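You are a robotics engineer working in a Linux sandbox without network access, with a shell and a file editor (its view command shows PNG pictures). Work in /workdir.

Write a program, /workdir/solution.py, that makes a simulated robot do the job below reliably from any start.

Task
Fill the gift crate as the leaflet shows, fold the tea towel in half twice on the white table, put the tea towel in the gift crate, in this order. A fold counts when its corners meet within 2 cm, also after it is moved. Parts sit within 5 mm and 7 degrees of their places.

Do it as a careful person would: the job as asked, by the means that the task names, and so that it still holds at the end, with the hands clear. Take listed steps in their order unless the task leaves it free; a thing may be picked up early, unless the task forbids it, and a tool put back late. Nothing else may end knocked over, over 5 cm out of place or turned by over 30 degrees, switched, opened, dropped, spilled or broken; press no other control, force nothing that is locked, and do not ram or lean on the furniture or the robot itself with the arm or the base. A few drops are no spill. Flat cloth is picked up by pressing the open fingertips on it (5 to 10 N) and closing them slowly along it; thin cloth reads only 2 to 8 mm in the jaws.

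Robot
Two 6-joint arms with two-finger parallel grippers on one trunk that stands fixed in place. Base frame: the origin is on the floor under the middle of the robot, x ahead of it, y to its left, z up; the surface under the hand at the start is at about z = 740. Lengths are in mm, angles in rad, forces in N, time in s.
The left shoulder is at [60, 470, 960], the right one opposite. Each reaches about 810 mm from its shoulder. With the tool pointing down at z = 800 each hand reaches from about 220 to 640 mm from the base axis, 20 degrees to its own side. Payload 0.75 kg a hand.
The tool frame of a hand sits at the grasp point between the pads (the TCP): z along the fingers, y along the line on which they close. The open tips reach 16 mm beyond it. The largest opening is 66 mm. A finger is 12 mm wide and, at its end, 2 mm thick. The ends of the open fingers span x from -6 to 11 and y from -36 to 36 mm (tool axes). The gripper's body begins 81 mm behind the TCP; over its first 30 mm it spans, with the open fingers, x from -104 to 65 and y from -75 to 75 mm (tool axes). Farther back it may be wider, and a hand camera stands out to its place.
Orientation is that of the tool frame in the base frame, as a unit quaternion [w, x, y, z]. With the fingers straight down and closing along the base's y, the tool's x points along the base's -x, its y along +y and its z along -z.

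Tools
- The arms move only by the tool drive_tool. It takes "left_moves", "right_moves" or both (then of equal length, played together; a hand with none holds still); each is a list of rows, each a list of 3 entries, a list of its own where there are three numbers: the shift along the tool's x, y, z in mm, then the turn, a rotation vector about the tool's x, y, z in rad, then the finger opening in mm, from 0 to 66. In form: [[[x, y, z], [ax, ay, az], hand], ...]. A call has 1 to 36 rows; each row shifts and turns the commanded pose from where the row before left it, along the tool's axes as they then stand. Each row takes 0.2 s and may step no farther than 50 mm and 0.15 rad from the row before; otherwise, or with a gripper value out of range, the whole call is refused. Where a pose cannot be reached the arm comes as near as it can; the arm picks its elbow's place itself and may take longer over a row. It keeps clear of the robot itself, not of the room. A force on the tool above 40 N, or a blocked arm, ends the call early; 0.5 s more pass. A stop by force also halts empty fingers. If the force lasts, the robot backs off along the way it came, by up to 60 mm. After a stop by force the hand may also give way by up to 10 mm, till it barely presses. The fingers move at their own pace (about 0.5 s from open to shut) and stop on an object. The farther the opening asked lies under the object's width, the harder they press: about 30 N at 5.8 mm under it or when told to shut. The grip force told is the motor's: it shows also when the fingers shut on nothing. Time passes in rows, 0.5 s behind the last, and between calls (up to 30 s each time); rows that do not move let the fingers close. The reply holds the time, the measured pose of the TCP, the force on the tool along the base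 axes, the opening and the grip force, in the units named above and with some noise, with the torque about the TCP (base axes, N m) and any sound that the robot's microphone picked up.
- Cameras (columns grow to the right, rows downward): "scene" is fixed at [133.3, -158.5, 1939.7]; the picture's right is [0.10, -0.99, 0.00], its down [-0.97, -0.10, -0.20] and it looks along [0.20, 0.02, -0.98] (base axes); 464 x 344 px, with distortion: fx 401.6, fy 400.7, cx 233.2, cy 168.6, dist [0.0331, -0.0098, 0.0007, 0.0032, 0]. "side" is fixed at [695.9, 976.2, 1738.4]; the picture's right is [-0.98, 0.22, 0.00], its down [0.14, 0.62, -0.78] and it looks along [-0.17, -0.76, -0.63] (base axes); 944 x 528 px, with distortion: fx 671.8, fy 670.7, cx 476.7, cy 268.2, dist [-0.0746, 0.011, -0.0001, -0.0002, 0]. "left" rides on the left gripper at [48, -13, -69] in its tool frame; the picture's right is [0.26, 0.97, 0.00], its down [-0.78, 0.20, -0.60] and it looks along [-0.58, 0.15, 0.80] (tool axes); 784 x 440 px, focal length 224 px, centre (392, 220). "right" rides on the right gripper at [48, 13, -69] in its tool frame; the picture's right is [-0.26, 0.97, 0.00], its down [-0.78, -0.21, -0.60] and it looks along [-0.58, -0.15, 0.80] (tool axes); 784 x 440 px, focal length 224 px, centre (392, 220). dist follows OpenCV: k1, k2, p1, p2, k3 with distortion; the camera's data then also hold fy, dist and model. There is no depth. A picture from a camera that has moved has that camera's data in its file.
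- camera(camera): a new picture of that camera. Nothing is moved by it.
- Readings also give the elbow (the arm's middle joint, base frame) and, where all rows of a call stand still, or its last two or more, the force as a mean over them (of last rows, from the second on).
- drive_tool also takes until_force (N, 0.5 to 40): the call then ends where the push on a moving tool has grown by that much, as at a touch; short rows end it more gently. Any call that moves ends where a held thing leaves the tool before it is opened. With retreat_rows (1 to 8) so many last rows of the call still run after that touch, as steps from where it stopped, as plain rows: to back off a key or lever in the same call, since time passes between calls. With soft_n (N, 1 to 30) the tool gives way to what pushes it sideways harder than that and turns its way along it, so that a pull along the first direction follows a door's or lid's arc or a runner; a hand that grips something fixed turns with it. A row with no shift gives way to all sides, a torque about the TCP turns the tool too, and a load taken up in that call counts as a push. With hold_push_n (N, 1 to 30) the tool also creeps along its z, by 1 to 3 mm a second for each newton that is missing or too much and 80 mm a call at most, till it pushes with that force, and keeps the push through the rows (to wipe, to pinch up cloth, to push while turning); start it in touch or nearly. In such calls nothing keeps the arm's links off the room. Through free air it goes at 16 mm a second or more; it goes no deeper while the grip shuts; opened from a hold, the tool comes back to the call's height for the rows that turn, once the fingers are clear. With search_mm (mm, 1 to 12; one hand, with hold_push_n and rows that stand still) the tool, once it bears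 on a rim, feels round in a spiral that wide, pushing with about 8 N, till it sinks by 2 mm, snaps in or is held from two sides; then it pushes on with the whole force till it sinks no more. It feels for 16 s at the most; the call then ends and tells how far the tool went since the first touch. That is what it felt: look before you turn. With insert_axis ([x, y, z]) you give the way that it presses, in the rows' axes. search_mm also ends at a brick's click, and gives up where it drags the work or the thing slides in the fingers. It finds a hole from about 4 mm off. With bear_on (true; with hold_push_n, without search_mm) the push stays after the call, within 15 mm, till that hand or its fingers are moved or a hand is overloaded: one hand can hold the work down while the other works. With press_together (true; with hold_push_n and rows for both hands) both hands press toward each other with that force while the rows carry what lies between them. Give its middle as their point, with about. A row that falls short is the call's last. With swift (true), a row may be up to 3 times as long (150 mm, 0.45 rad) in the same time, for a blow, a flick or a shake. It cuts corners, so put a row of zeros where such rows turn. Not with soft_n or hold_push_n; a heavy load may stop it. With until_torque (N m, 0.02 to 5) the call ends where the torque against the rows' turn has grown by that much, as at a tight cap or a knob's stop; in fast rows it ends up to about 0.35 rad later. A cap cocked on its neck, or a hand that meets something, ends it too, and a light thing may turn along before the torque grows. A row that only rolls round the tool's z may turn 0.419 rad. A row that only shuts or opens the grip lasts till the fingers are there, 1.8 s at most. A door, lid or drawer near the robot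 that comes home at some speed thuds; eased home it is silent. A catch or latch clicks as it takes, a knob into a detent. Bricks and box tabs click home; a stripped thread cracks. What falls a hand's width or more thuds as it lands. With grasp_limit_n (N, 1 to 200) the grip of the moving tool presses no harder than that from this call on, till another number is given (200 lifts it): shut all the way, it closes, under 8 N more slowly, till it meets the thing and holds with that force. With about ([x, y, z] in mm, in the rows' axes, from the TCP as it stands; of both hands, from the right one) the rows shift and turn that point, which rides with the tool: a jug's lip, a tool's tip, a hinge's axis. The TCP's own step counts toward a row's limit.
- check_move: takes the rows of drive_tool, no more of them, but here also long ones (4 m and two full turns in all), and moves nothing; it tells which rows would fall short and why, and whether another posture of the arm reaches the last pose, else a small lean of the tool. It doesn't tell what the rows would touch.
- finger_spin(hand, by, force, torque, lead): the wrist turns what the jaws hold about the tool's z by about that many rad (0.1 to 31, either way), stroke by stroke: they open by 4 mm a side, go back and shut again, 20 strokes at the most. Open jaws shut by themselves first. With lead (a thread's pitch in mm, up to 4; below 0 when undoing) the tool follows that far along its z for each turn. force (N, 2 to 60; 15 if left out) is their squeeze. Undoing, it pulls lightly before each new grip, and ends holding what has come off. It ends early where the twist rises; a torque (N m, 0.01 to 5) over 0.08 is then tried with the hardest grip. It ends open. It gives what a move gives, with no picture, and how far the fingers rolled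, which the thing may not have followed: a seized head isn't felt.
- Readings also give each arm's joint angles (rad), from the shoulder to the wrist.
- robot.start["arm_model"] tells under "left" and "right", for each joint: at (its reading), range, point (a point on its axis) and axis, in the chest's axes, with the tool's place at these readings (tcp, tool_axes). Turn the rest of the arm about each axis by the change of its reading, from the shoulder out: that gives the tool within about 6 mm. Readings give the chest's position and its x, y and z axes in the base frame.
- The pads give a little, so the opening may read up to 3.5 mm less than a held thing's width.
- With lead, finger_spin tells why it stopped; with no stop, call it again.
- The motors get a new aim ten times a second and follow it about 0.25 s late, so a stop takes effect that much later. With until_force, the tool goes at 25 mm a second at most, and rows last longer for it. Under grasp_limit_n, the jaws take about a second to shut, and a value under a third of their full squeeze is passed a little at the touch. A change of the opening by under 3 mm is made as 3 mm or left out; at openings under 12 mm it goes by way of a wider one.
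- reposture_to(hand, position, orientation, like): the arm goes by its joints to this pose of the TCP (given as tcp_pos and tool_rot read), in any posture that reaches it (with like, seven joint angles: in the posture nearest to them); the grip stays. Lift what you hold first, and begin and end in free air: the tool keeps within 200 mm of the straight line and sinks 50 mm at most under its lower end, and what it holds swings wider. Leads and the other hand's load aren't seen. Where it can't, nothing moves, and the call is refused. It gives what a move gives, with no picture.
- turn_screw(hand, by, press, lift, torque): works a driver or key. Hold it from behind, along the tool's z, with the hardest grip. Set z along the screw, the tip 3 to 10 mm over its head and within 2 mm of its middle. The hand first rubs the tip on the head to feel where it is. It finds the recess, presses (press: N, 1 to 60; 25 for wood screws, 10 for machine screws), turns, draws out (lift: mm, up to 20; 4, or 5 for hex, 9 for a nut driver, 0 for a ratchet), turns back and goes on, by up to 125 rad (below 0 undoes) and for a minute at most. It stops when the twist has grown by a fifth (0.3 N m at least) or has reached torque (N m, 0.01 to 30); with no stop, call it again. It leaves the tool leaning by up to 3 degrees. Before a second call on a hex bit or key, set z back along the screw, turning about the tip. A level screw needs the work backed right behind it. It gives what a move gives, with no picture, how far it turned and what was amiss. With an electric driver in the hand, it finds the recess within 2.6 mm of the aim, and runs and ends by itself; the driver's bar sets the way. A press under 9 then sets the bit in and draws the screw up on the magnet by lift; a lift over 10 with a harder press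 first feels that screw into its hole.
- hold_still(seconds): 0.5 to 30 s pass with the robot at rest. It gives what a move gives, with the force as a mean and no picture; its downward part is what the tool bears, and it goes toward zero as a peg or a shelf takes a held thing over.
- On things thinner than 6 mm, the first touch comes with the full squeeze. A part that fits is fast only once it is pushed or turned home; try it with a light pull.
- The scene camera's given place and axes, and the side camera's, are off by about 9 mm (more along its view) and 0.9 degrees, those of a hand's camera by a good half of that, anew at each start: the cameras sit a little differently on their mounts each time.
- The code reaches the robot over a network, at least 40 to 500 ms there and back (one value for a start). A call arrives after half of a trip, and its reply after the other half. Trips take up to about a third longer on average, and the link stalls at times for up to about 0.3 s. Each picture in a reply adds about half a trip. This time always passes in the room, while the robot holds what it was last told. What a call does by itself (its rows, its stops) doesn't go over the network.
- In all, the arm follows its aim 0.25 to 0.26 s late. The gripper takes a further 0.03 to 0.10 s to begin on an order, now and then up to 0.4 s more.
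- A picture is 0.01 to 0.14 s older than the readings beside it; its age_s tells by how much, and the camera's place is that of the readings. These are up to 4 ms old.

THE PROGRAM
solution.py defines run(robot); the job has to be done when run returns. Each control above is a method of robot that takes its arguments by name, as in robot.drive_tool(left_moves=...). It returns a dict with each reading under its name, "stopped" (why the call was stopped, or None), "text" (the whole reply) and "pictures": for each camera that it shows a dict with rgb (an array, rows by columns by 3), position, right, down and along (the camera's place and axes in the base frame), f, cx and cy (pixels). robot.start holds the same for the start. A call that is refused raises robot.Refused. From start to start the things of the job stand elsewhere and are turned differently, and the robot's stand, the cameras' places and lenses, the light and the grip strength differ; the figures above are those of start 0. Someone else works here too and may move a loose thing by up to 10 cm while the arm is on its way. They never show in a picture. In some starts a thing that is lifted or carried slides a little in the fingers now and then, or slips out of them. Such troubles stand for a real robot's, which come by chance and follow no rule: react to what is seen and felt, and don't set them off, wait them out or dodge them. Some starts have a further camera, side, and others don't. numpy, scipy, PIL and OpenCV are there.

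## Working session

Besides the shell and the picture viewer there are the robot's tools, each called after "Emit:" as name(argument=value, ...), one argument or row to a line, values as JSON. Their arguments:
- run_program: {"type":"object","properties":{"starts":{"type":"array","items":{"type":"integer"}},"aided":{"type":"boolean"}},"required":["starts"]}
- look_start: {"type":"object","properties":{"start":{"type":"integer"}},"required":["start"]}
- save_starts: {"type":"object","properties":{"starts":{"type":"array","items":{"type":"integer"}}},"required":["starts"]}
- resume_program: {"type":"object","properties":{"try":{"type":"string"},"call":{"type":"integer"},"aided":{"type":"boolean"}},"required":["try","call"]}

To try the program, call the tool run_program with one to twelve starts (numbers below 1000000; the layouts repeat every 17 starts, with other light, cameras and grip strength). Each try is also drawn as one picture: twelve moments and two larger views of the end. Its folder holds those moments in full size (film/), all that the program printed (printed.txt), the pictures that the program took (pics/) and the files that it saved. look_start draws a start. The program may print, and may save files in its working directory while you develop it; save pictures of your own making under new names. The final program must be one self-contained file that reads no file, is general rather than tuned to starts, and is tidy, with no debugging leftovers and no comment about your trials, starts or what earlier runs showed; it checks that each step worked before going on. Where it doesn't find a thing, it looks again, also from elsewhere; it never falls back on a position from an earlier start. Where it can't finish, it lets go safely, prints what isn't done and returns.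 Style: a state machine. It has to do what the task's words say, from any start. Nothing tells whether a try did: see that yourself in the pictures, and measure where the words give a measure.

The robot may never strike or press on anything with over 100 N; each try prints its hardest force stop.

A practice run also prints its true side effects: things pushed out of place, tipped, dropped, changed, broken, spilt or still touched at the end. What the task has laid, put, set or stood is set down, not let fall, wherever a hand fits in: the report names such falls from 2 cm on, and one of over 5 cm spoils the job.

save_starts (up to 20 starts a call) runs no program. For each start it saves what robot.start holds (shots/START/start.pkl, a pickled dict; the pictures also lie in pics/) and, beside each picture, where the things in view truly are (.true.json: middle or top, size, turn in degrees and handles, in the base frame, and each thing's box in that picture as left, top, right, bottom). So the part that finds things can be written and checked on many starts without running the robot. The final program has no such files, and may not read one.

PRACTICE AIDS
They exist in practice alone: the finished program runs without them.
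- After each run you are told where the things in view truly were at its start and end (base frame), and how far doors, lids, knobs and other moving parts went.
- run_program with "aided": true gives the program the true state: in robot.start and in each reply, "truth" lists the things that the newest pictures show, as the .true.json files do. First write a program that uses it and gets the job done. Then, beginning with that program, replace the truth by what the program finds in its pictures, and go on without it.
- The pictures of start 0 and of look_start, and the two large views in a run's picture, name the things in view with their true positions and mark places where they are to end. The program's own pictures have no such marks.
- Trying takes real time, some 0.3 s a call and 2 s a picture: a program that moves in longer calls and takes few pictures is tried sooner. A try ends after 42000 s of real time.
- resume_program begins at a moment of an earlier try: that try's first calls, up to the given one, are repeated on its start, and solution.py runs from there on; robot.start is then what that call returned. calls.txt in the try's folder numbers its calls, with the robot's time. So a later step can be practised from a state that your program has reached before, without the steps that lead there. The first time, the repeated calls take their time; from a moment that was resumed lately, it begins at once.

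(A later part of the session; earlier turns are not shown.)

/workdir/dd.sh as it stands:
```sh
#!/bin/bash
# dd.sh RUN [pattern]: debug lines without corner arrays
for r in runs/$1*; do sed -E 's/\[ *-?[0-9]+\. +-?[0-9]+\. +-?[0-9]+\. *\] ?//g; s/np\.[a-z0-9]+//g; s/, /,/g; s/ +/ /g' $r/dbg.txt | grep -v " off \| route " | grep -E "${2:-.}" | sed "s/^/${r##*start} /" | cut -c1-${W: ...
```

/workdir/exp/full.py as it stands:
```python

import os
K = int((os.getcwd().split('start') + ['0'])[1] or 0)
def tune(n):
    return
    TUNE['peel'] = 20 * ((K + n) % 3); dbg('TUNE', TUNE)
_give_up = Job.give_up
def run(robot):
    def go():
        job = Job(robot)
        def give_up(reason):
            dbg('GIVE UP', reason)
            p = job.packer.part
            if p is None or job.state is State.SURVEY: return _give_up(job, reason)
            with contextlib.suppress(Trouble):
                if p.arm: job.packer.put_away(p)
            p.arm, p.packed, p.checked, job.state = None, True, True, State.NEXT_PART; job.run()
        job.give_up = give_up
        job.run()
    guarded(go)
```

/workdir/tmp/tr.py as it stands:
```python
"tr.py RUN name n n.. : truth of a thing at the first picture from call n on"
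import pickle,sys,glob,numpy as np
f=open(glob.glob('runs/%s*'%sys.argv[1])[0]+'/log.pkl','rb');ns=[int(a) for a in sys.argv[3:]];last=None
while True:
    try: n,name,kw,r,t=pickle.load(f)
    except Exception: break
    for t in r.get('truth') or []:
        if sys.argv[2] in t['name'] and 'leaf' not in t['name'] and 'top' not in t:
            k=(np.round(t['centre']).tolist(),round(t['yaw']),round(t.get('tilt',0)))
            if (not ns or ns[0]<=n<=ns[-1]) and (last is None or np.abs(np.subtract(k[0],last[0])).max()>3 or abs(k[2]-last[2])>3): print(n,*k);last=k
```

View /workdir/tmp/a.png

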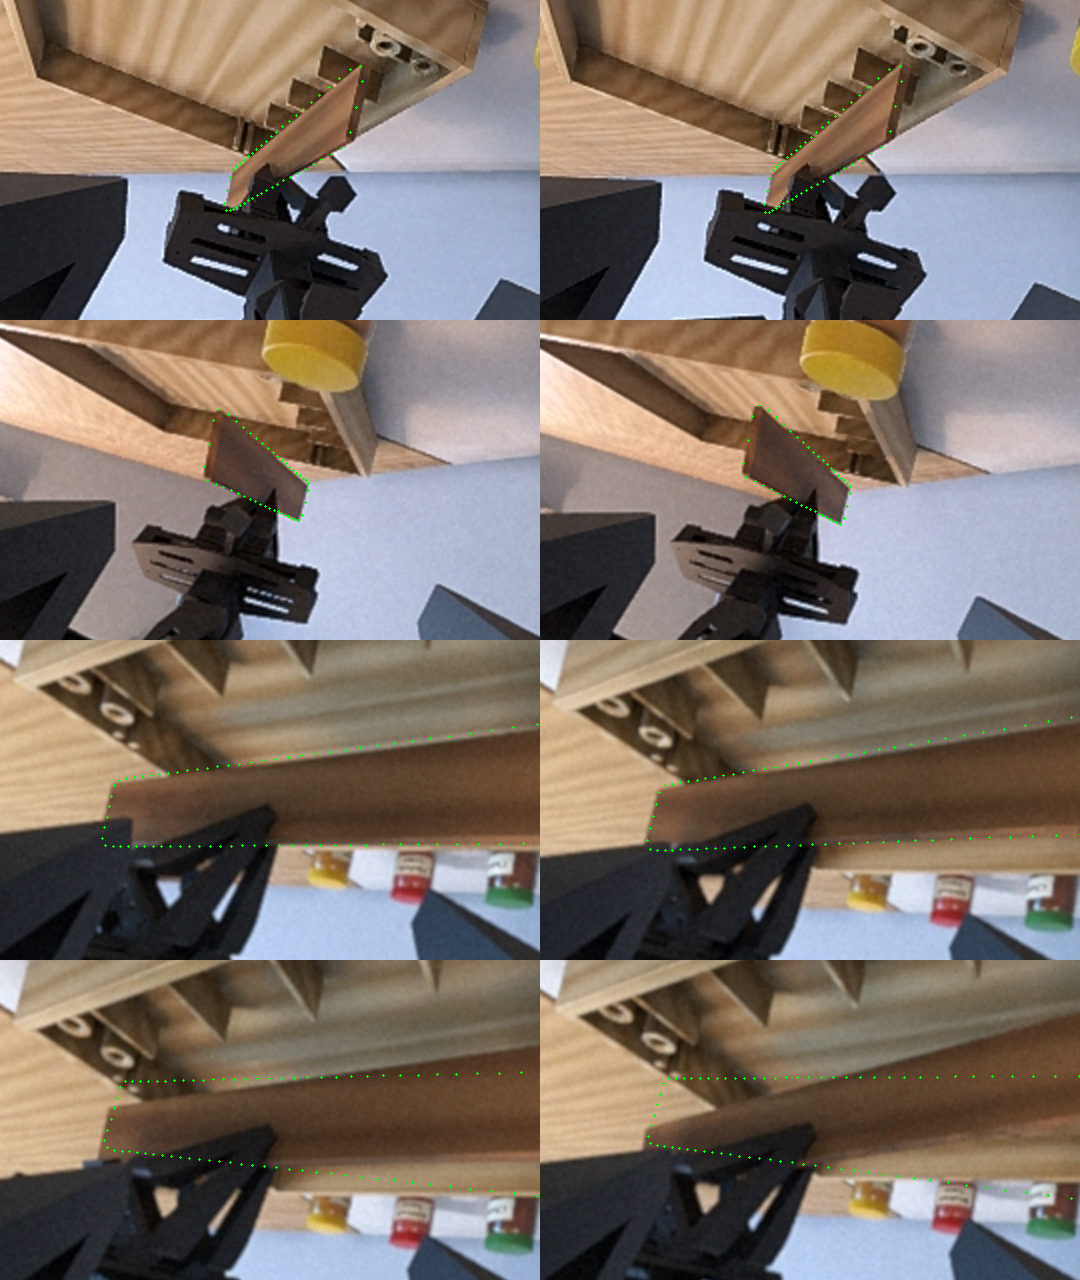

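```bash
cd /workdir; W=190 ./dd.sh 061_start389 | awk '/\[341 458s\] == FIND/{f=1} f' | head -44 | cut -d' ' -f2,4- | sed 's/spoon //' | grep -v "^.* lead "; python tmp/tr.py 061_start389 "jam spoon" 330 440 2>/dev/null | awk 'NR%6==1' | head
```

```text
[341 == FIND_PART
[350 confirm 0 [0.35 0.26] 0 [626.51 388.26 803.36] [284.5 494.3 20.4 -60.3 0.2 53. ]
[355 confirm 0 [0.35 0.34] 0 [378.74 99.19 733.84] [ 0.63 0.78 -0.02] [ 36.7 205.2 -49.2 -24.9 91.3 53. ]
[355 confirm 18 [0.42 0.4 ] 0 [377.69 121.81 763.46] [ 0.7 0.71 -0.03] [ 35.7 227.8 -19.5 -30.7 91.6 53. ]
[355 confirm 36 [0.36 0.3 ] 0 [365.75 116.36 776.13] [ 0.6 0.8 -0.05] [ 23.8 222.4 -6.9 -22.7 92.6 53. ]
[363 confirm 0 [0.33 0.36] 0 [302.67 72.29 744.04] [-0.99 0.12 -0.06] [-39.3 178.3 -39. -82.9 93.4 53. ]
[363 confirm 18 [0.34 0.35] 0 [299.98 78.34 753.77] [-0.99 0.1 -0.09] [-42. 184.3 -29.2 -81.7 95. 53. ]
[363 confirm 36 [0.1 0. ] 0 [280.91 33.41 780.89] [-1. 0.06 0. ] [-61.1 139.4 -2.1 -79.5 90. 53. ]
[371 confirm 0 [0.58 0.55] 0 [ 325.58 -455.1 737.58] [1. 0. 0.02] [ -16.4 -349.1 -45.4 -75.9 89. 53. ]
[371 confirm 18 [0.53 0.47] 0 [ 327.51 -453.37 744.22] [0.99 0.03 0.15] [ -14.5 -347.4 -38.8 -73.7 81.3 53. ]
[371 confirm 36 [0.59 0.29] 0 [ 318.15 -448.65 761.65] [0.98 0.04 0.18] [ -23.8 -342.7 -21.3 -73.1 79.9 53. ]
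[379 confirm 0 [0.53 0.26] 0 [388.12 62.75 734. ] [ 0.8 0.58 -0.13] [ 46.1 168.7 -49. -39.9 97.5 53. ]
[379 confirm 18 [0.45 0.35] 0 [381.58 73.25 747.93] [0.77 0.63 0.05] [ 39.6 179.2 -35.1 -36.5 87.3 53. ]
[379 confirm 36 [0.28 0.4 ] 0 [389.77 81.81 773.78] [0.79 0.6 0.11] [ 47.8 187.8 -9.2 -38.4 83.8 53. ]
[390 confirm 0 [0.58 0.54] 0 [ 586.93 -455.1 734.16] [ 0.99 -0.02 -0.11] [ 244.9 -349.1 -48.8 -77.7 96.1 53. ]
[390 confirm 18 [0.59 0.58] 0 [ 577.82 -454.11 738.04] [ 1. -0.01 -0.04] [ 235.8 -348.1 -45. -76.5 92.1 53. ]
[390 confirm 36 [0.57 0.51] 0 [ 585.17 -450.14 752.84] [ 243.2 -344.1 -30.2 -76. 89.9 53. ]
[398 confirm 0 [0.26 0.24] 0 [647.13 281.85 747.8 ] [-0.19 -0.98 -0.02] [305.1 387.8 -35.2 2.9 91.1 53. ]
[398 confirm 18 [0.25 0.28] 0 [647.14 268.97 762.68] [-0.16 -0.98 0.16] [305.1 375. -20.3 4.9 81. 53. ]
[398 confirm 36 [0.35 0.25] 0 [634.32 275.46 787.24] [-0.07 -1. 0.03] [292.3 381.5 4.2 10.3 88.2 53. ]
[406 confirm 0 [0.6 0.59] 0 [ 440.91 -454.72 736.89] [ 98.9 -348.7 -46.1 -76. 89.7 53. ]
[406 confirm 18 [0.6 0.55] 0 [ 450.81 -450.19 755.1 ] [1. 0.01 0.06] [ 108.8 -344.2 -27.9 -75.5 86.5 53. ]
[406 confirm 36 [0.56 0.56] 0 [ 417.82 -448.42 761.65] [0.98 0.05 0.2 ] [ 75.8 -342.4 -21.3 -74.5 78.7 53. ]
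[406 found 0.41 [ 98.9 -348.7 -39.4 -76. 90. 53. ]
[406 == PICK
[406 pick right /100/w7
[408 sight 49 0.33 [-10.4 0.6 -1.2 0. 0. -0.2] err [ 88.5 -348.1 -40.6 -76.2 90. 53. ]
[410 sight 56 0.61 [ 0.1 0.2 -0.2 0.1 -0.7 -0.2] err [ 99. -348.6 -39.7 -76.2 89.3 53. ]
[413 sight 71 0.52 [ 0.4 0.2 -2.3 0.2 -1.1 0.4] err [ 99.4 -348.4 -42. -75.8 88.2 53. ]
[416 closed 0.0 [ 0.6 -0.4 5.8 0. -0.3 0.3]
[416 TROUBLE PICK the fingers missed it [('pick',1824),('take',1810),('close_in',1801)]
[419 == RESCUE_PART
[425 follow [ 0.6 0.1 0.2 -0.3 -0.2 -0.1]
[425 == FIND_PART
330 [342.0, -106.0, 783.0] 166 53
```

```bash
cd /workdir; wc -l src/*.py exp/dev.py exp/full.py; cat build.sh; cat e.sh; cat src/h_fill.py
```

```text
   177 src/a_geom.py
   240 src/b_view.py
   217 src/c_arm.py
   213 src/d_rig.py
   247 src/e_models.py
   221 src/f_plan.py
   280 src/g_bench.py
   567 src/h_fill.py
   972 src/i_towel.py
   116 src/j_job.py
   136 exp/dev.py
    20 exp/full.py
  3406 total
#!/bin/bash
# build.sh -> final solution (drops lines marked "# DEV"); build.sh exp/a.py ... -> dev build with logger
cd /workdir
if [ $# -eq 0 ]; then cat src/*.py | grep -v '# DEV$' > solution.py; else cat src/*.py exp/dev.py "$@" exp/logger.py > solution.py; fi
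python3 -c "import solution"
#!/bin/bash
cd /workdir; (echo "from ed import *"; cat) > tmp/e.py; PYTHONPATH=.:$PYTHONPATH python3 tmp/e.py


# --------------------------------------------------------------------------
# Filling the crate. Each step returns the state that follows it.
# --------------------------------------------------------------------------

State = enum.Enum("State", """
    SURVEY NEXT_PART FIND_PART PICK CARRY HAND_OVER SET_ASIDE PLACE CHECK_PART INSPECT_PART TURN_SPOON RESCUE_PART FILLED
    MAKE_ROOM LIFT_TOWEL TAKE_DIAGONAL TAKE_EDGE SPREAD TAKE_END FIRST_FOLD CHECK_FIRST TURN_TOWEL PEEL_CORNERS
    CLAMP_CORNERS SECOND_FOLD CHECK_SECOND TAKE_FOLDED STOW CHECK_STOWED RESCUE_TOWEL RETURN_CRATE DONE""")
HOPS = [(0, 0), (1, 0), (1, 180), (1, 65), (1, -115), (1, -65), (1, 115), (1.8, 0), (1.8, 180)]  # steps, degrees


class Packer:
    def __init__(self, bench):
        self.bench = bench
        self.left, self.right = bench.arms
        self.part = None

    def survey(self):
        """Find all the things, and calibrate the arms and the scene camera on them."""
        bench = self.bench
        for arm in bench.arms:
            bench.align(arm)
        bench.park()
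        above = bench.look()
        finders = {DIVIDER_IN_BLOCK: find_divider, FULL_HOLDER: find_holder}
        finders.update({jar: functools.partial(find_jar, jar) for jar in JARS.values()})
        for model, find in finders.items():
            fit = find(above, *WORK_AREA)
            bench.mark(model, *((above, fit) if fit else bench.search(find)))
        leaflet = find_leaflet(above, *WORK_AREA)
        if leaflet is not None:
            bench.mark(LEAFLET, above, leaflet)
        self.note_places(above)
        bench.locate_crate()
        bench.move(bench.aside(self.right))
        view, fit = bench.acquire(self.left, DIVIDER_IN_BLOCK, find_divider, 300)
        bench.sighted(view, bench.marks[DIVIDER_IN_BLOCK], fit)
        bench.recognise(view, FULL_HOLDER, 7, 0.03)
        bench.observe(bench.peek(self.left, fit.pose[:3, 3], 260, 0.9, 0.5), DIVIDER_IN_BLOCK)
        for yaw, lean in ((-1.6, 0.3), (-0.9, 0.0)):
            bench.go(self.left, pose((400, 80, 930), downward(yaw, lean)))
            bench.observe(bench.look(self.left), CRATE)
        if leaflet is None:  # the shelf may hide it from above
            with contextlib.suppress(Trouble):
                bench.mark(LEAFLET, *bench.search(find_leaflet))
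        self.note_places(above)
        return State.NEXT_PART

    def note_places(self, above):
        bench = self.bench
        above.T = above.placed(bench.scene.error)
        bench.edges = table_edges(above)
        block, holder = bench.marks[DIVIDER_IN_BLOCK].pose, bench.marks[FULL_HOLDER].pose
        bench.fixtures.update({HOLDER: holder, BLOCK: block})
        if LEAFLET in bench.marks:
            bench.fixtures[LEAFLET] = bench.marks[LEAFLET].pose
        for part in bench.parts:
            if part.model is DIVIDER:
                part.pose = block @ IN_BLOCK
            else:
                part.pose = holder @ IN_HOLDER[part.name] if part.name in IN_HOLDER else bench.marks[part.model].pose
        heap = bench.towel_points(above, cell=7, z=TABLE + 20) - 20 * UP
        bench.heap = [(Solid(np.vstack([heap, (heap + heap.mean(0)) / 2 + 55 * UP])), pose())] if len(heap) else []
        dbg('places', *[err(p, p.pose)[:2] for p in bench.parts], vec(*bench.edges), bench.fixtures.get(LEAFLET, pose())[:2, 3], heap.mean(0))  # DEV

    def next_part(self):
        part = self.part = next((part for part in self.bench.parts if not part.checked), None)
        if part is None:
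            return State.FILLED
        return State.INSPECT_PART if part.packed else State.FIND_PART if part.pose is None else State.PICK

    def find_part(self):
        """Look for a part that is not where it was: in its stand, which may have been moved, or anywhere else."""
        bench, part, tried, found = self.bench, self.part, [], []
        bench.forget(part)
        for view, lead in ((view, lead) for view, area in bench.views(part.last) for lead in self.leads(part, view, *area)):
            if not any(lead.model is other.model and lead.model.alike(lead.pose, other.pose) for other in tried):
                tried.append(lead)
                found.append(self.confirm(part, view, lead))
                if found[-1][0] < 0.42:
                    break
        doubt, fit = cheapest(found)
        if doubt > 0.6:
            raise Trouble("it is nowhere to be seen")
        if fit.model is DIVIDER_IN_BLOCK:
            bench.fixtures[BLOCK] = standing(fit.pose)
            part.pose = bench.fixtures[BLOCK] @ IN_BLOCK
        elif HOLDER in fit.model.members:
            bench.fixtures[HOLDER] = standing(fit.pose)
            for utensil in bench.parts[bench.parts.index(part):]:
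                if utensil is part or utensil.pose is not None and utensil.pose[2, 2] > 0.9:
                    utensil.pose = bench.fixtures[HOLDER] @ IN_HOLDER[utensil.name]
        else:
            part.pose = bench.resting(part.model, fit.pose)
        part.finds.append(part.pose)
        dbg('found', part.name, doubt, err(part, part.pose))  # DEV
        return State.PICK

    def leads(self, part, view, low, high):
        """The fits within reach of what looks like the part in a view: upright, in a stand or not, and lying."""
        bench, jar = self.bench, part.model in JARS.values()
        view = bench.masked(view, models=[LEAFLET, *JARS.values()] + [CRATE] * (not jar))
        if jar:
            finders = [functools.partial(find_jar, part.model)]
        elif part.model is DIVIDER:
            finders = [find_divider, functools.partial(find_divider, model=DIVIDER)]
        else:
            finders = [functools.partial(find_holder, model=FULL_HOLDER if part.model is SPOON else DIPPER_IN_HOLDER)]
        for find in finders + [functools.partial(find_lying, part.model)]:
            fit = find(view, low, high)
            dbg('  lead', view.arm and view.arm.side, fit.merit, fit.pose[:3, 3].round(), fit.pose[:3, 2]) if fit else 0  # DEV
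            if fit is not None and min(norm((fit.pose[:3, 3] - arm.shoulder)[:2]) for arm in bench.arms) < 760:
                yield fit

    def confirm(self, part, view, lead):
        """Follow up a lead with two close looks. Gives the doubt that is left, from 0 to 1, and the fit."""
        bench, model = self.bench, lead.model
        middle = apply(lead.pose, model.middle)
        arm, rise = bench.nearest(middle), (view.eye - middle) / (view.eye - middle)[2]
        bench.move(bench.aside(bench.other(arm)))
        views = [bench.masked(bench.peek(arm, middle, 230, yaw)) for yaw in (-0.5, 0.5)]
        options = []
        for height in (0, 18, 36) if model is part.model else (0,):  # it may lie on something
            fit = Belief(shifted(lead.pose, height * rise), (7, 7, 4), (0.05, 0.05, 0.08), pose(middle + height * rise))
            for close in views + views[:1]:
                fit = model.refit(close, fit, bench.crate)
            T = fit.pose @ (pose() if model is part.model else IN_HOLDER.get(part.name, IN_BLOCK))
            merits = [part.model.refit(close, Belief(T, 1.5, 0.015), bench.crate).merit for close in views]
            failures = sum(part.model.alike(T, earlier) for earlier in part.finds)
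            options.append((1 - np.mean(merits) + 0.08 * failures + height / 400, fit))
            dbg('  confirm', height, vec(*merits), failures, apply(T, part.model.middle), T[:3, 2], err(part, T))  # DEV
        return cheapest(options)

    def get_clear(self, part):
        """Let go of all but a part that is still properly held, and rise."""
        bench = self.bench
        if part.arm is not None and not part.grip.fits(part.arm.width) and 1.2 < part.arm.width < part.grip.width:
            self.put_away(part)
        if part.arm is not None and not part.grip.fits(part.arm.width):
            part.last, part.arm = part.arm.pose @ part.in_hand, None
        elif part.arm is None and (part.packed or part.pose is not None):
            part.last, part.pose = bench.place_of(part) if part.packed else part.pose, None
        part.packed = part.checked = False
        for arm in sorted(bench.arms, key=lambda arm: arm is part.arm):
            if arm is not part.arm:
                bench.squeeze(arm, max(arm.opening, arm.width + 10))
            bench.withdraw(arm, 45 * (UP if arm is part.arm else -arm.goal[:3, 2]))

    def rescue_part(self):
        """After a mishap: see where the crate stands, and go on with the part if it is still held."""
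        bench, part = self.bench, self.part
        missed = part.arm is None and part.pose is not None and not part.packed
        self.get_clear(part)
        bench.follow_crate()
        if part.arm is None:
            at_home = norm(gap(part.last, bench.crate @ part.home)[:2]) < 10 and part.last[2, 2] > 0.9
            return State.INSPECT_PART if at_home and not missed else State.FIND_PART
        bench.check_load(part)
        return State.CARRY

    def ways(self, arm, part, T, placing=False):
        return accesses(arm, part, T, self.bench.obstacles(part), self.bench.heap, placing)

    def placings(self, part):
        return self.ways(self.right, part, self.bench.crate @ part.home, True)

    def best_pick(self, part, T, placings):
        """(cost, arm, grip, turned pose) for the best way to get a part from T into the crate without setting it down."""
        direct = cheapest((pick[0] + placing[0], self.right, *pick[1:]) for pick in self.ways(self.right, part, T)
                          for placing in placings if pick[1] is placing[1])
        if direct[1] is not None or part.model in JARS.values():
            return direct
        cost, pick = handover(part, self.left, self.ways(self.left, part, T), self.right, placings)[:2]
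        return direct if pick is None else (cost, self.left, *pick[1:])

    def sight(self, arm, part, belief, models):
        """What is known of the part's pose after a look with the hand's camera, to which some models are fitted in turn."""
        view, fit = self.bench.look(arm, alone=True), belief
        for model in models:
            fit = model.refit(view, fit)
        dbg('  sight', part.name, fit.count, fit.merit, g6(fit.x), 'err', err(part, fit.pose))  # DEV
        if fit.merit < (0.4 if isinstance(belief, Belief) and part.arm is None else 0.2):
            raise Trouble("it is not where it was")
        return fit

    def close_in(self, arm, part, grip, T, shift, turn):
        """Guide the hand onto a part that is expected at T, and shut it. Gives the part's pose in the hand."""
        bench, holder = self.bench, self.bench.fixtures[HOLDER]
        belief, models = Belief(T, shift, turn, pose(apply(T, part.model.middle))), [part.model]
        if part.name in IN_HOLDER and part.model.alike(T, holder @ IN_HOLDER[part.name]):
            models.insert(0, joined((HOLDER, inv(T) @ holder), (part.model, pose())))  # this shows better how far away it is
        grip.cost += 1  # unless it works, another grip comes first next time
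        oblique = side_look(arm, T @ grip.tool, bench.surroundings(arm)) if grip.width < 30 else None
        if oblique is not None:
            bench.go(arm, oblique, OPEN)
            with contextlib.suppress(Trouble):
                belief = self.sight(arm, part, belief, models)
        bench.go(arm, backed(belief.pose @ grip.tool, 65), OPEN)
        belief = self.sight(arm, part, belief, models)
        bench.move(Path(arm).open(grip.wide).line(backed(belief.pose @ grip.tool, 28), 25))
        bench.settle(arm, tries=1)
        T = self.sight(arm, part, belief, models).pose
        bench.move(Path(arm).line(backed(T @ grip.tool, 24)).line(T @ grip.tool, 12))
        if grip.scrapes:
            bench.move(Path(arm).correct(height=False).by(np.clip(gap(arm.goal, arm.pose)[2], -2, 3) * UP + 0.5 * UP))
        else:
            bench.settle(arm, within=2.0, tries=1)
        bench.squeeze(arm, 0)
        dbg('  closed', arm.width, g6(gap(T @ grip.tool, arm.pose)))  # DEV
        if not grip.fits(arm.width) or arm.width < 0.6 * grip.width:
            raise Trouble("the fingers missed it")
        grip.cost -= 1
        held = inv(arm.pose) @ T
        return shifted(held, -EY * apply(held @ grip.tool, TIP)[1])

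    def take(self, part, arm, grip, T):
        bench = self.bench
        dbg('pick', part.name, arm.side, gs(grip))  # DEV
        bench.make_way(bench.other(arm), T, 450)
        part.in_hand = self.close_in(arm, part, grip, T, vec(7, 7, 2), vec(0.015, 0.015, 0.02))
        part.arm, part.grip, part.pose = arm, grip, None
        bench.forget(part)
        bench.move(Path(arm).by(8 * UP).line(reachable(arm, arm.goal, 48 * UP), 14))
        bench.check_load(part)

    def pick(self):
        part = self.part
        choice = self.best_pick(part, part.pose, self.placings(part))
        if choice[1] is None:
            choice = cheapest((cost, arm, grip, T) for arm in self.bench.arms
                              for cost, grip, T in self.ways(arm, part, part.pose))
        if choice[1] is None:
            raise Trouble("no hand can take it")
        self.take(part, *choice[1:])
        return State.CARRY

    def carry(self):
        """Choose how the part gets from the hand that holds it to its place."""
        part, placings = self.part, self.placings(self.part)
        if part.arm is self.right and any(placing[1] is part.grip for placing in placings):
            return State.PLACE
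        if part.arm is self.left and part.model not in JARS.values():
            return State.HAND_OVER
        return State.SET_ASIDE

    def hand_over(self):
        bench, part, giver, taker = self.bench, self.part, self.left, self.right
        plan = handover(part, giver, [(0, part.grip)], taker, self.placings(part))
        if plan[1] is None:
            return State.SET_ASIDE
        _, _, (_, grip, _), T, turn = plan
        dbg('hand over', gs(grip), plan[0], T[:3, 3], heading(T[:3, 0]), heading(turn[:3, 0]))  # DEV
        bench.make_way(taker, T, 250)
        bench.go(giver, T @ inv(part.in_hand))
        bench.check_load(part)
        held = self.close_in(taker, part, grip, giver.pose @ part.in_hand @ turn, 4.0, 0.025)
        bench.squeeze(giver, part.grip.wide)
        part.arm, part.grip, part.in_hand = taker, grip, held
< truncated lines 282-320 >
...by the other hand."""
        bench, part, placings = self.bench, self.part, self.placings(self.part)
        for T in self.free_places(part, vec(420, -20, TABLE)):
            if self.best_pick(part, T, placings)[1] is not None:
                dbg('set aside', T[:3, 3])  # DEV
                self.put_down(part, T)
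                return State.PICK
        raise Trouble("there is no room to set it down")

    def put_away(self, part):
        """Set a held part on the nearest free place."""
        for T in itertools.islice(self.free_places(part, at_height(part.arm.pose[:3, 3], TABLE)), 1):
            self.put_down(part, T)

    def watch(self, part):
        """Measure the held part against the crate; a thin one from the side as well, which shows best how it leans."""
        bench = self.bench
        views = [bench.look_at_crate(arm) for arm in bench.arms[part.model in JARS.values():]]
        bench.check_load(part, *(views[::-1] if part.name in IN_HOLDER else views))

    def vantage(self, point, tool):
        """A pose from which the left hand's camera sees a point under the right hand at `tool`.

        That is best from the hand's side, past all that stands there, and not along a wall of the crate.
        """
        obstacles = self.bench.obstacles() + [(hand(OPEN), shifted(tool, z * UP)) for z in (0, -50)]
        screens = [(solid, inv(T)) for solid, T in self.bench.things() + [(hand(8), shifted(tool, -20 * UP))]]

        def hidden(spot, eye):
            line = spot + np.arange(10, 220, 6)[:, None] * unit(eye - spot)
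            return ramp(min(solid.distance(apply(T, line), 6) for solid, T in screens), 6, 0)

        def cost(T):
            eye = (T @ self.left.seat)[:3, 3]
            sight = at_height(point - eye, 0)
            askew = abs(wrap(heading(sight) - heading(self.bench.crate[:3, 0]), math.pi / 2))
            return (20 * ramp(clearance(hand(OPEN), T, obstacles, 40), 40, 20) + self.left.strain(T) / 2 + norm(sight) / 100
                    + 3 * abs(unit(sight) @ toward(tool_yaw(tool))) + 2.5 * ramp(askew, 0.3, 0.08)
                    + 2 * sum(hidden(point + z * UP, eye) for z in (-5, 20)))
        return min((gaze(self.left, point, distance, yaw, lean) for distance in range(200, 460, 40)
                    for yaw in (0, -0.4, 0.4, -0.8, 0.8) for lean in (0.85, 0.6)), key=cost)

    def thread(self, arm, part, T, end):
        """Start the divider into its slots, first at one `end` and then at the other. Tells whether both are in.

        It leans, so that an edge leads, and is swept across each slot as it comes down.
        """
        def held(along, across, depths, roll):
            span = 2 * DIVIDER.high[0] * end
            R = rot((0, np.subtract(*depths) / span, np.subtract(*across) / span)) @ rot(roll * EX)
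            return T @ pose((along * end, np.mean(across), part.entry - np.mean(depths)), R) @ inv(part.in_hand)

        def awkwardness(side):
            tool = held(0, (0, 0), (0, 0), -side * 12 * DEG)
            return arm.strain(tool) + 5 * ramp(clearance(hand(6), tool, [(hand(OPEN), self.left.pose)]), 30, 10)
        side = min((1, -1), key=awkwardness)
        path = Path(arm)
        for rows, along, across, depths, roll in (
                (4, -2.5, (-4.2, -4), (-5, -22), 12), (4, -2.5, (-4.2, -4), (4.5, -16), 12),
                (11, -2.5, (3.8, -4), (10.5, -14), 12), (5, 4, (2, -4.2), (10, -8), 11),
                (5, 4, (2, -4.2), (10, 5), 11), (11, 4, (1, 4.2), (10, 11.5), 11), (4, 1.5, (0, 0), (12, 12), 0)):
            path.line(held(along, side * vec(*across), depths, -side * roll * DEG), rows=rows)
        self.bench.move(path)
        self.bench.move(Path(arm).by(min(gap(arm.pose, arm.goal)[2], 0) * UP, 2))
        self.watch(part)
        off = gap(np.eye(4), inv(T) @ arm.pose @ part.in_hand)
        dbg('  thread', end, g6(off), g6(gap(arm.goal, arm.pose)), arm.force, seat_err(part))  # DEV
        return abs(off[4]) < 2.3 * DEG and off[2] + DIVIDER.high[0] * abs(off[4]) < part.entry - 4

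    def plant(self, arm, part, home):
        """Start a utensil into its socket. Where its foot meets the rim, lift it off, look again and try next to that place."""
        bench = self.bench
        for steps, angle in HOPS[:1] + HOPS:
            hop = 1.7 * steps * toward(tool_yaw(arm.goal) + angle * DEG)
            self.line_up(arm, part, home, (6, 3), hop)
            bench.move(Path(arm).line(shifted(self.over_seat(part, home, -9), hop), 2))
            dbg('  plant', steps, angle, g6(gap(self.over_seat(part, home, 0), arm.pose)), arm.force, seat_err(part))  # DEV
            if gap(self.over_seat(part, home, 0), arm.pose)[2] < -5:
                self.watch(part)
                dbg('  foot', gap(bench.crate @ home, arm.pose @ part.in_hand)[:3])  # DEV
                if norm(gap(bench.crate @ home, arm.pose @ part.in_hand)[:2]) < 6.5:
                    return
            bench.move(Path(arm).by(17 * UP, 5))
        raise Trouble("it does not go in")

    def sink(self, arm, part, T):
        """Lower the part to T. Where it meets an edge, lift it off and try next to that place."""
        for steps, angle in HOPS:
            seat = shifted(T, 2.7 * steps * toward(tool_yaw(arm.goal) + angle * DEG)) @ inv(part.in_hand)
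            height, stalls = gap(seat, arm.pose)[2], 0
            if steps:
                self.bench.move(Path(arm).line(shifted(arm.goal, (arm.pose - arm.goal)[2, 3] * UP + 4 * UP), 4)
                                .line(shifted(seat, (height + 4) * UP), 3))
                self.bench.settle(arm, within=0.8, tries=1)
            while height > 1.0 and stalls < 2:
                press = 5 if height > part.entry - 7 else 14
                path = Path(arm).correct(0 if stalls else 0.8, height=False)
                self.bench.move(path.line(shifted(seat, max(height - press, -2.5) * UP), press / 3))
                before, height = height, gap(seat, arm.pose)[2]
                dbg('  sink', steps, angle, g6(gap(seat, arm.pose)), arm.force)  # DEV
                stalls = stalls + 1 if height > before - 2 else 0
            if height < 8:
                return
        raise Trouble("it does not go in")

    def centre(self, arm, part, home):
        """Nudge a jar that stands in its bay to the middle of it."""
        bench = self.bench
        for _ in range(2):
            self.watch(part)
            off = at_height(gap(arm.pose @ part.in_hand, bench.crate @ home)[:3], 0)
            dbg('  centre', off, seat_err(part))  # DEV
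            if norm(off) < 1.8:
                return
            bench.move(Path(arm).by(5 * UP, 3).by(off, 2).wait(1).by(-5 * UP, 2.5))

    def over_seat(self, part, home, height):
        """The hand's pose when the held part is at some height over the entry to its `home` in the crate."""
        return shifted(self.bench.crate @ home, (part.entry + height) * UP) @ inv(part.in_hand)

    def line_up(self, arm, part, home, heights, aside=0 * UP):
        """Come down over the part's place by some heights, with a look before each."""
        for height in heights:
            self.watch(part)
            self.bench.move(Path(arm).line(shifted(self.over_seat(part, home, height), aside), 10))
            self.bench.settle(arm, within=0.75)

    def slot(self, arm, part, home):
        """Start the divider into its slots, trying with either end first."""
        for end in (1, -1, -1, 1):
            self.line_up(arm, part, home, (14, 12))
            if self.thread(arm, part, self.bench.crate @ home, end):
                return
            self.bench.withdraw(arm, 32 * UP, 8)
        raise Trouble("one end has missed its slot")

    def place(self):
        bench, part, arm = self.bench, self.part, self.right
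        cost, turned = access(arm, part, bench.crate @ part.home, part.grip, part.grip.ajar, bench.obstacles())
        if turned is None:
            return State.SET_ASIDE
        home = inv(bench.crate) @ turned
        dbg('place', part.name, cost)  # DEV
        above = self.over_seat(part, home, 25)
        bench.go(arm, above)
        if part.model in JARS.values():
            self.line_up(arm, part, home, (6, 3))
            self.sink(arm, part, bench.crate @ home)
            self.centre(arm, part, home)
        else:
            bench.go(self.left, self.vantage(turned[:3, 3] + 45 * UP, above), OPEN)
            (self.slot if part.model is DIVIDER else self.plant)(arm, part, home)
            self.sink(arm, part, bench.crate @ home)
        part.packed = True
        self.let_go(part, bench.crate @ home, part.grip.ajar)
        return State.CHECK_PART

    def sighting(self, part, views):
        """The doubt, from 0 to 1, and the part's pose, as these views show it in its place, or a utensil beside its socket."""
        bench, options = self.bench, []
        home, views = bench.crate @ part.home, [bench.masked(view, part) for view in views]
        for miss in [0 * UP] + [13 * toward(math.pi * (k + 0.5) / 3) for k in range(6)] * (part.name in IN_HOLDER):
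            T = home @ pose(miss, rot(np.cross(miss, UP) / 130))
            fit, merits = Belief(T, 2 if miss.any() else (3, 3, 3), part.wobble, T @ pose(part.model.middle)), []
            for view in views:
                fit = part.model.refit(view, fit, bench.crate)
                merits += [fit.merit] * fit.count
                if not miss.any(): dbg('verify', part.name, view.arm.side, fit.count, fit.merit, g6(self.misfit(part, fit.pose)), 'true', seat_err(part))  # DEV
            options.append((1 - sum(merits) / max(len(merits), 22) + 0.09 * miss.any(), fit.pose))
        if len(options) > 1: dbg('  beside', vec(*[o[0] for o in options]))  # DEV
        return cheapest(options)

    def misfit(self, part, T):
        """How the part's middle at T is shifted and turned from its place."""
        middle = pose(part.model.middle)
        return gap(np.eye(4), inv(self.bench.crate @ part.home @ middle) @ T @ middle)

    def seated(self, part, T):
        off = self.misfit(part, T)
        slack = min(3.8 + 0.6 * part.retries, 5) if part.model in JARS.values() else 6
        return norm(off[:2]) < slack and abs(off[2]) < 5 and norm(off[3:5]) < 6 * DEG

    def check_part(self):
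        """See from where the hands are whether the part sits in its place."""
        bench, part = self.bench, self.part
        jar = part.model in JARS.values()
        views = [bench.look_at_crate(arm) for arm in bench.arms[jar:]]
        if not jar:
            bench.move(bench.aside(self.left))
        doubt, T = self.sighting(part, views)
        part.checked = doubt < 0.4 and self.seated(part, T)
        return State.NEXT_PART

    def inspect_part(self):
        """Look at a packed part from above. Unless it sits in its place, it is taken up again."""
        bench, part, arm, views, sightings = self.bench, self.part, self.right, [], []
        part.packed = True
        bench.make_way(self.left, bench.crate @ part.home, 450)
        for yaw, lean in ((-0.7, 0.4), (0.7, 0.4), (0, 0.1), (-0.35, 0.65)):
            bench.go(arm, gaze(arm, (bench.crate @ part.home)[:3, 3], 230 + part.model.high[2], yaw, lean), OPEN)
            views.append(bench.look_at_crate(arm))
            if len(views) > 1:
                sightings.append(self.sighting(part, views[-3:]))
                part.checked = sightings[-1][0] < 0.52 and self.seated(part, sightings[-1][1])
                if part.checked:
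                    return State.NEXT_PART
        part.last = part.pose = bench.resting(part.model, cheapest(sightings)[1])
        part.packed, part.retries = False, part.retries + 1
        dbg('NOT SEATED')  # DEV
        if part.retries > 3:
            raise Trouble("it does not sit in its place")
        return State.PICK

    def turn_spoon(self):
        """Shut the fingers on the spoon's bowl once, in case it has turned in its socket."""
        bench, arm = self.bench, self.right
        spoon = self.part = next(part for part in bench.parts if part.model is SPOON)
        _, T, grip = cheapest((*access(arm, spoon, bench.place_of(spoon), grip, 20, bench.obstacles(spoon)), grip)
                              for grip in spoon.grips if grip.width < 5)
        dbg('turn spoon', T is not None, seat_err(spoon))  # DEV
        if T is not None:
            tool = inv(bench.crate) @ T @ grip.tool
            bench.go(arm, backed(bench.crate @ tool, 65), OPEN)
            bench.look_at_crate(arm)
            bench.move(Path(arm).open(20).line(backed(bench.crate @ tool, 28), 25))
            bench.settle(arm, tries=1)
            path = Path(arm).line(bench.crate @ tool, 10).open(0).wait(1).open(14).wait(2)
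            bench.move(path.line(backed(path.end, 25), 12))
            bench.look(arm); dbg('turned spoon', seat_err(spoon))  # DEV
        return State.NEXT_PART

    def wall_grip(self, way):
        """The best grip on a wall, in the crate's frame, to slide the crate by `way`."""
        bench, arm, options = self.bench, self.right, []
        for turn, yaw, lean in itertools.product(QUARTERS, (90, -90), (0, 15, 30)):
            point = apply(turn, (Crate.INNER + 4, 0, 30)) + 20 * abs(turn[0, 0]) * EY
            tool = turn @ Grip(apply(inv(turn), point), yaw, lean, 8).tool
            T, lead = bench.crate @ tool, (bench.crate @ turn)[:3, 0] @ unit(way)
            if clearance(hand(26), T, bench.obstacles()) > 3:
                options.append((arm.strain(T) + arm.strain(shifted(T, way)) - 9 * abs(lead) - lead, tool))
        return cheapest(options)[1]

    def slide_crate(self, place):
        """Take the crate by a wall and slide it to a place. What it holds has to be checked again after that."""
        bench, arm = self.bench, self.right
        for _ in range(4):
            bench.follow_crate()
            way = place - bench.crate[:3, 3]
            dbg('slide', way, heading(bench.crate[:3, 0]) / DEG, LOG.truth.get('gift crate', {}).get('centre'))  # DEV
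            if norm(way) < 18:
                return
            tool = self.wall_grip(way)
            if tool is None:
                break
            bench.go(arm, backed(bench.crate @ tool, 70), OPEN)
            bench.look_at_crate(arm)
            bench.move(Path(arm).open(30).line(backed(bench.crate @ tool, 28), 25))
            bench.settle(arm, tries=1)
            bench.move(Path(arm).line(bench.crate @ tool, 12).open(0).wait(1))
            held = arm.pose
            for part in bench.parts:
                part.checked = False
            try:
                if 3 < arm.width < 12:
                    bench.move(Path(arm).by(way + 4 * unit(way) + 2 * UP, 2).by(-2 * UP, 2))  # slowly, or the jars wander
            finally:
                bench.marks[CRATE] = bench.survey.landmark(shifted(bench.crate, gap(held, arm.pose)[:3]))
                bench.move(Path(arm).open(30).wait(1).by(50 * UP, 15))
        raise Trouble("the crate does not slide")
```

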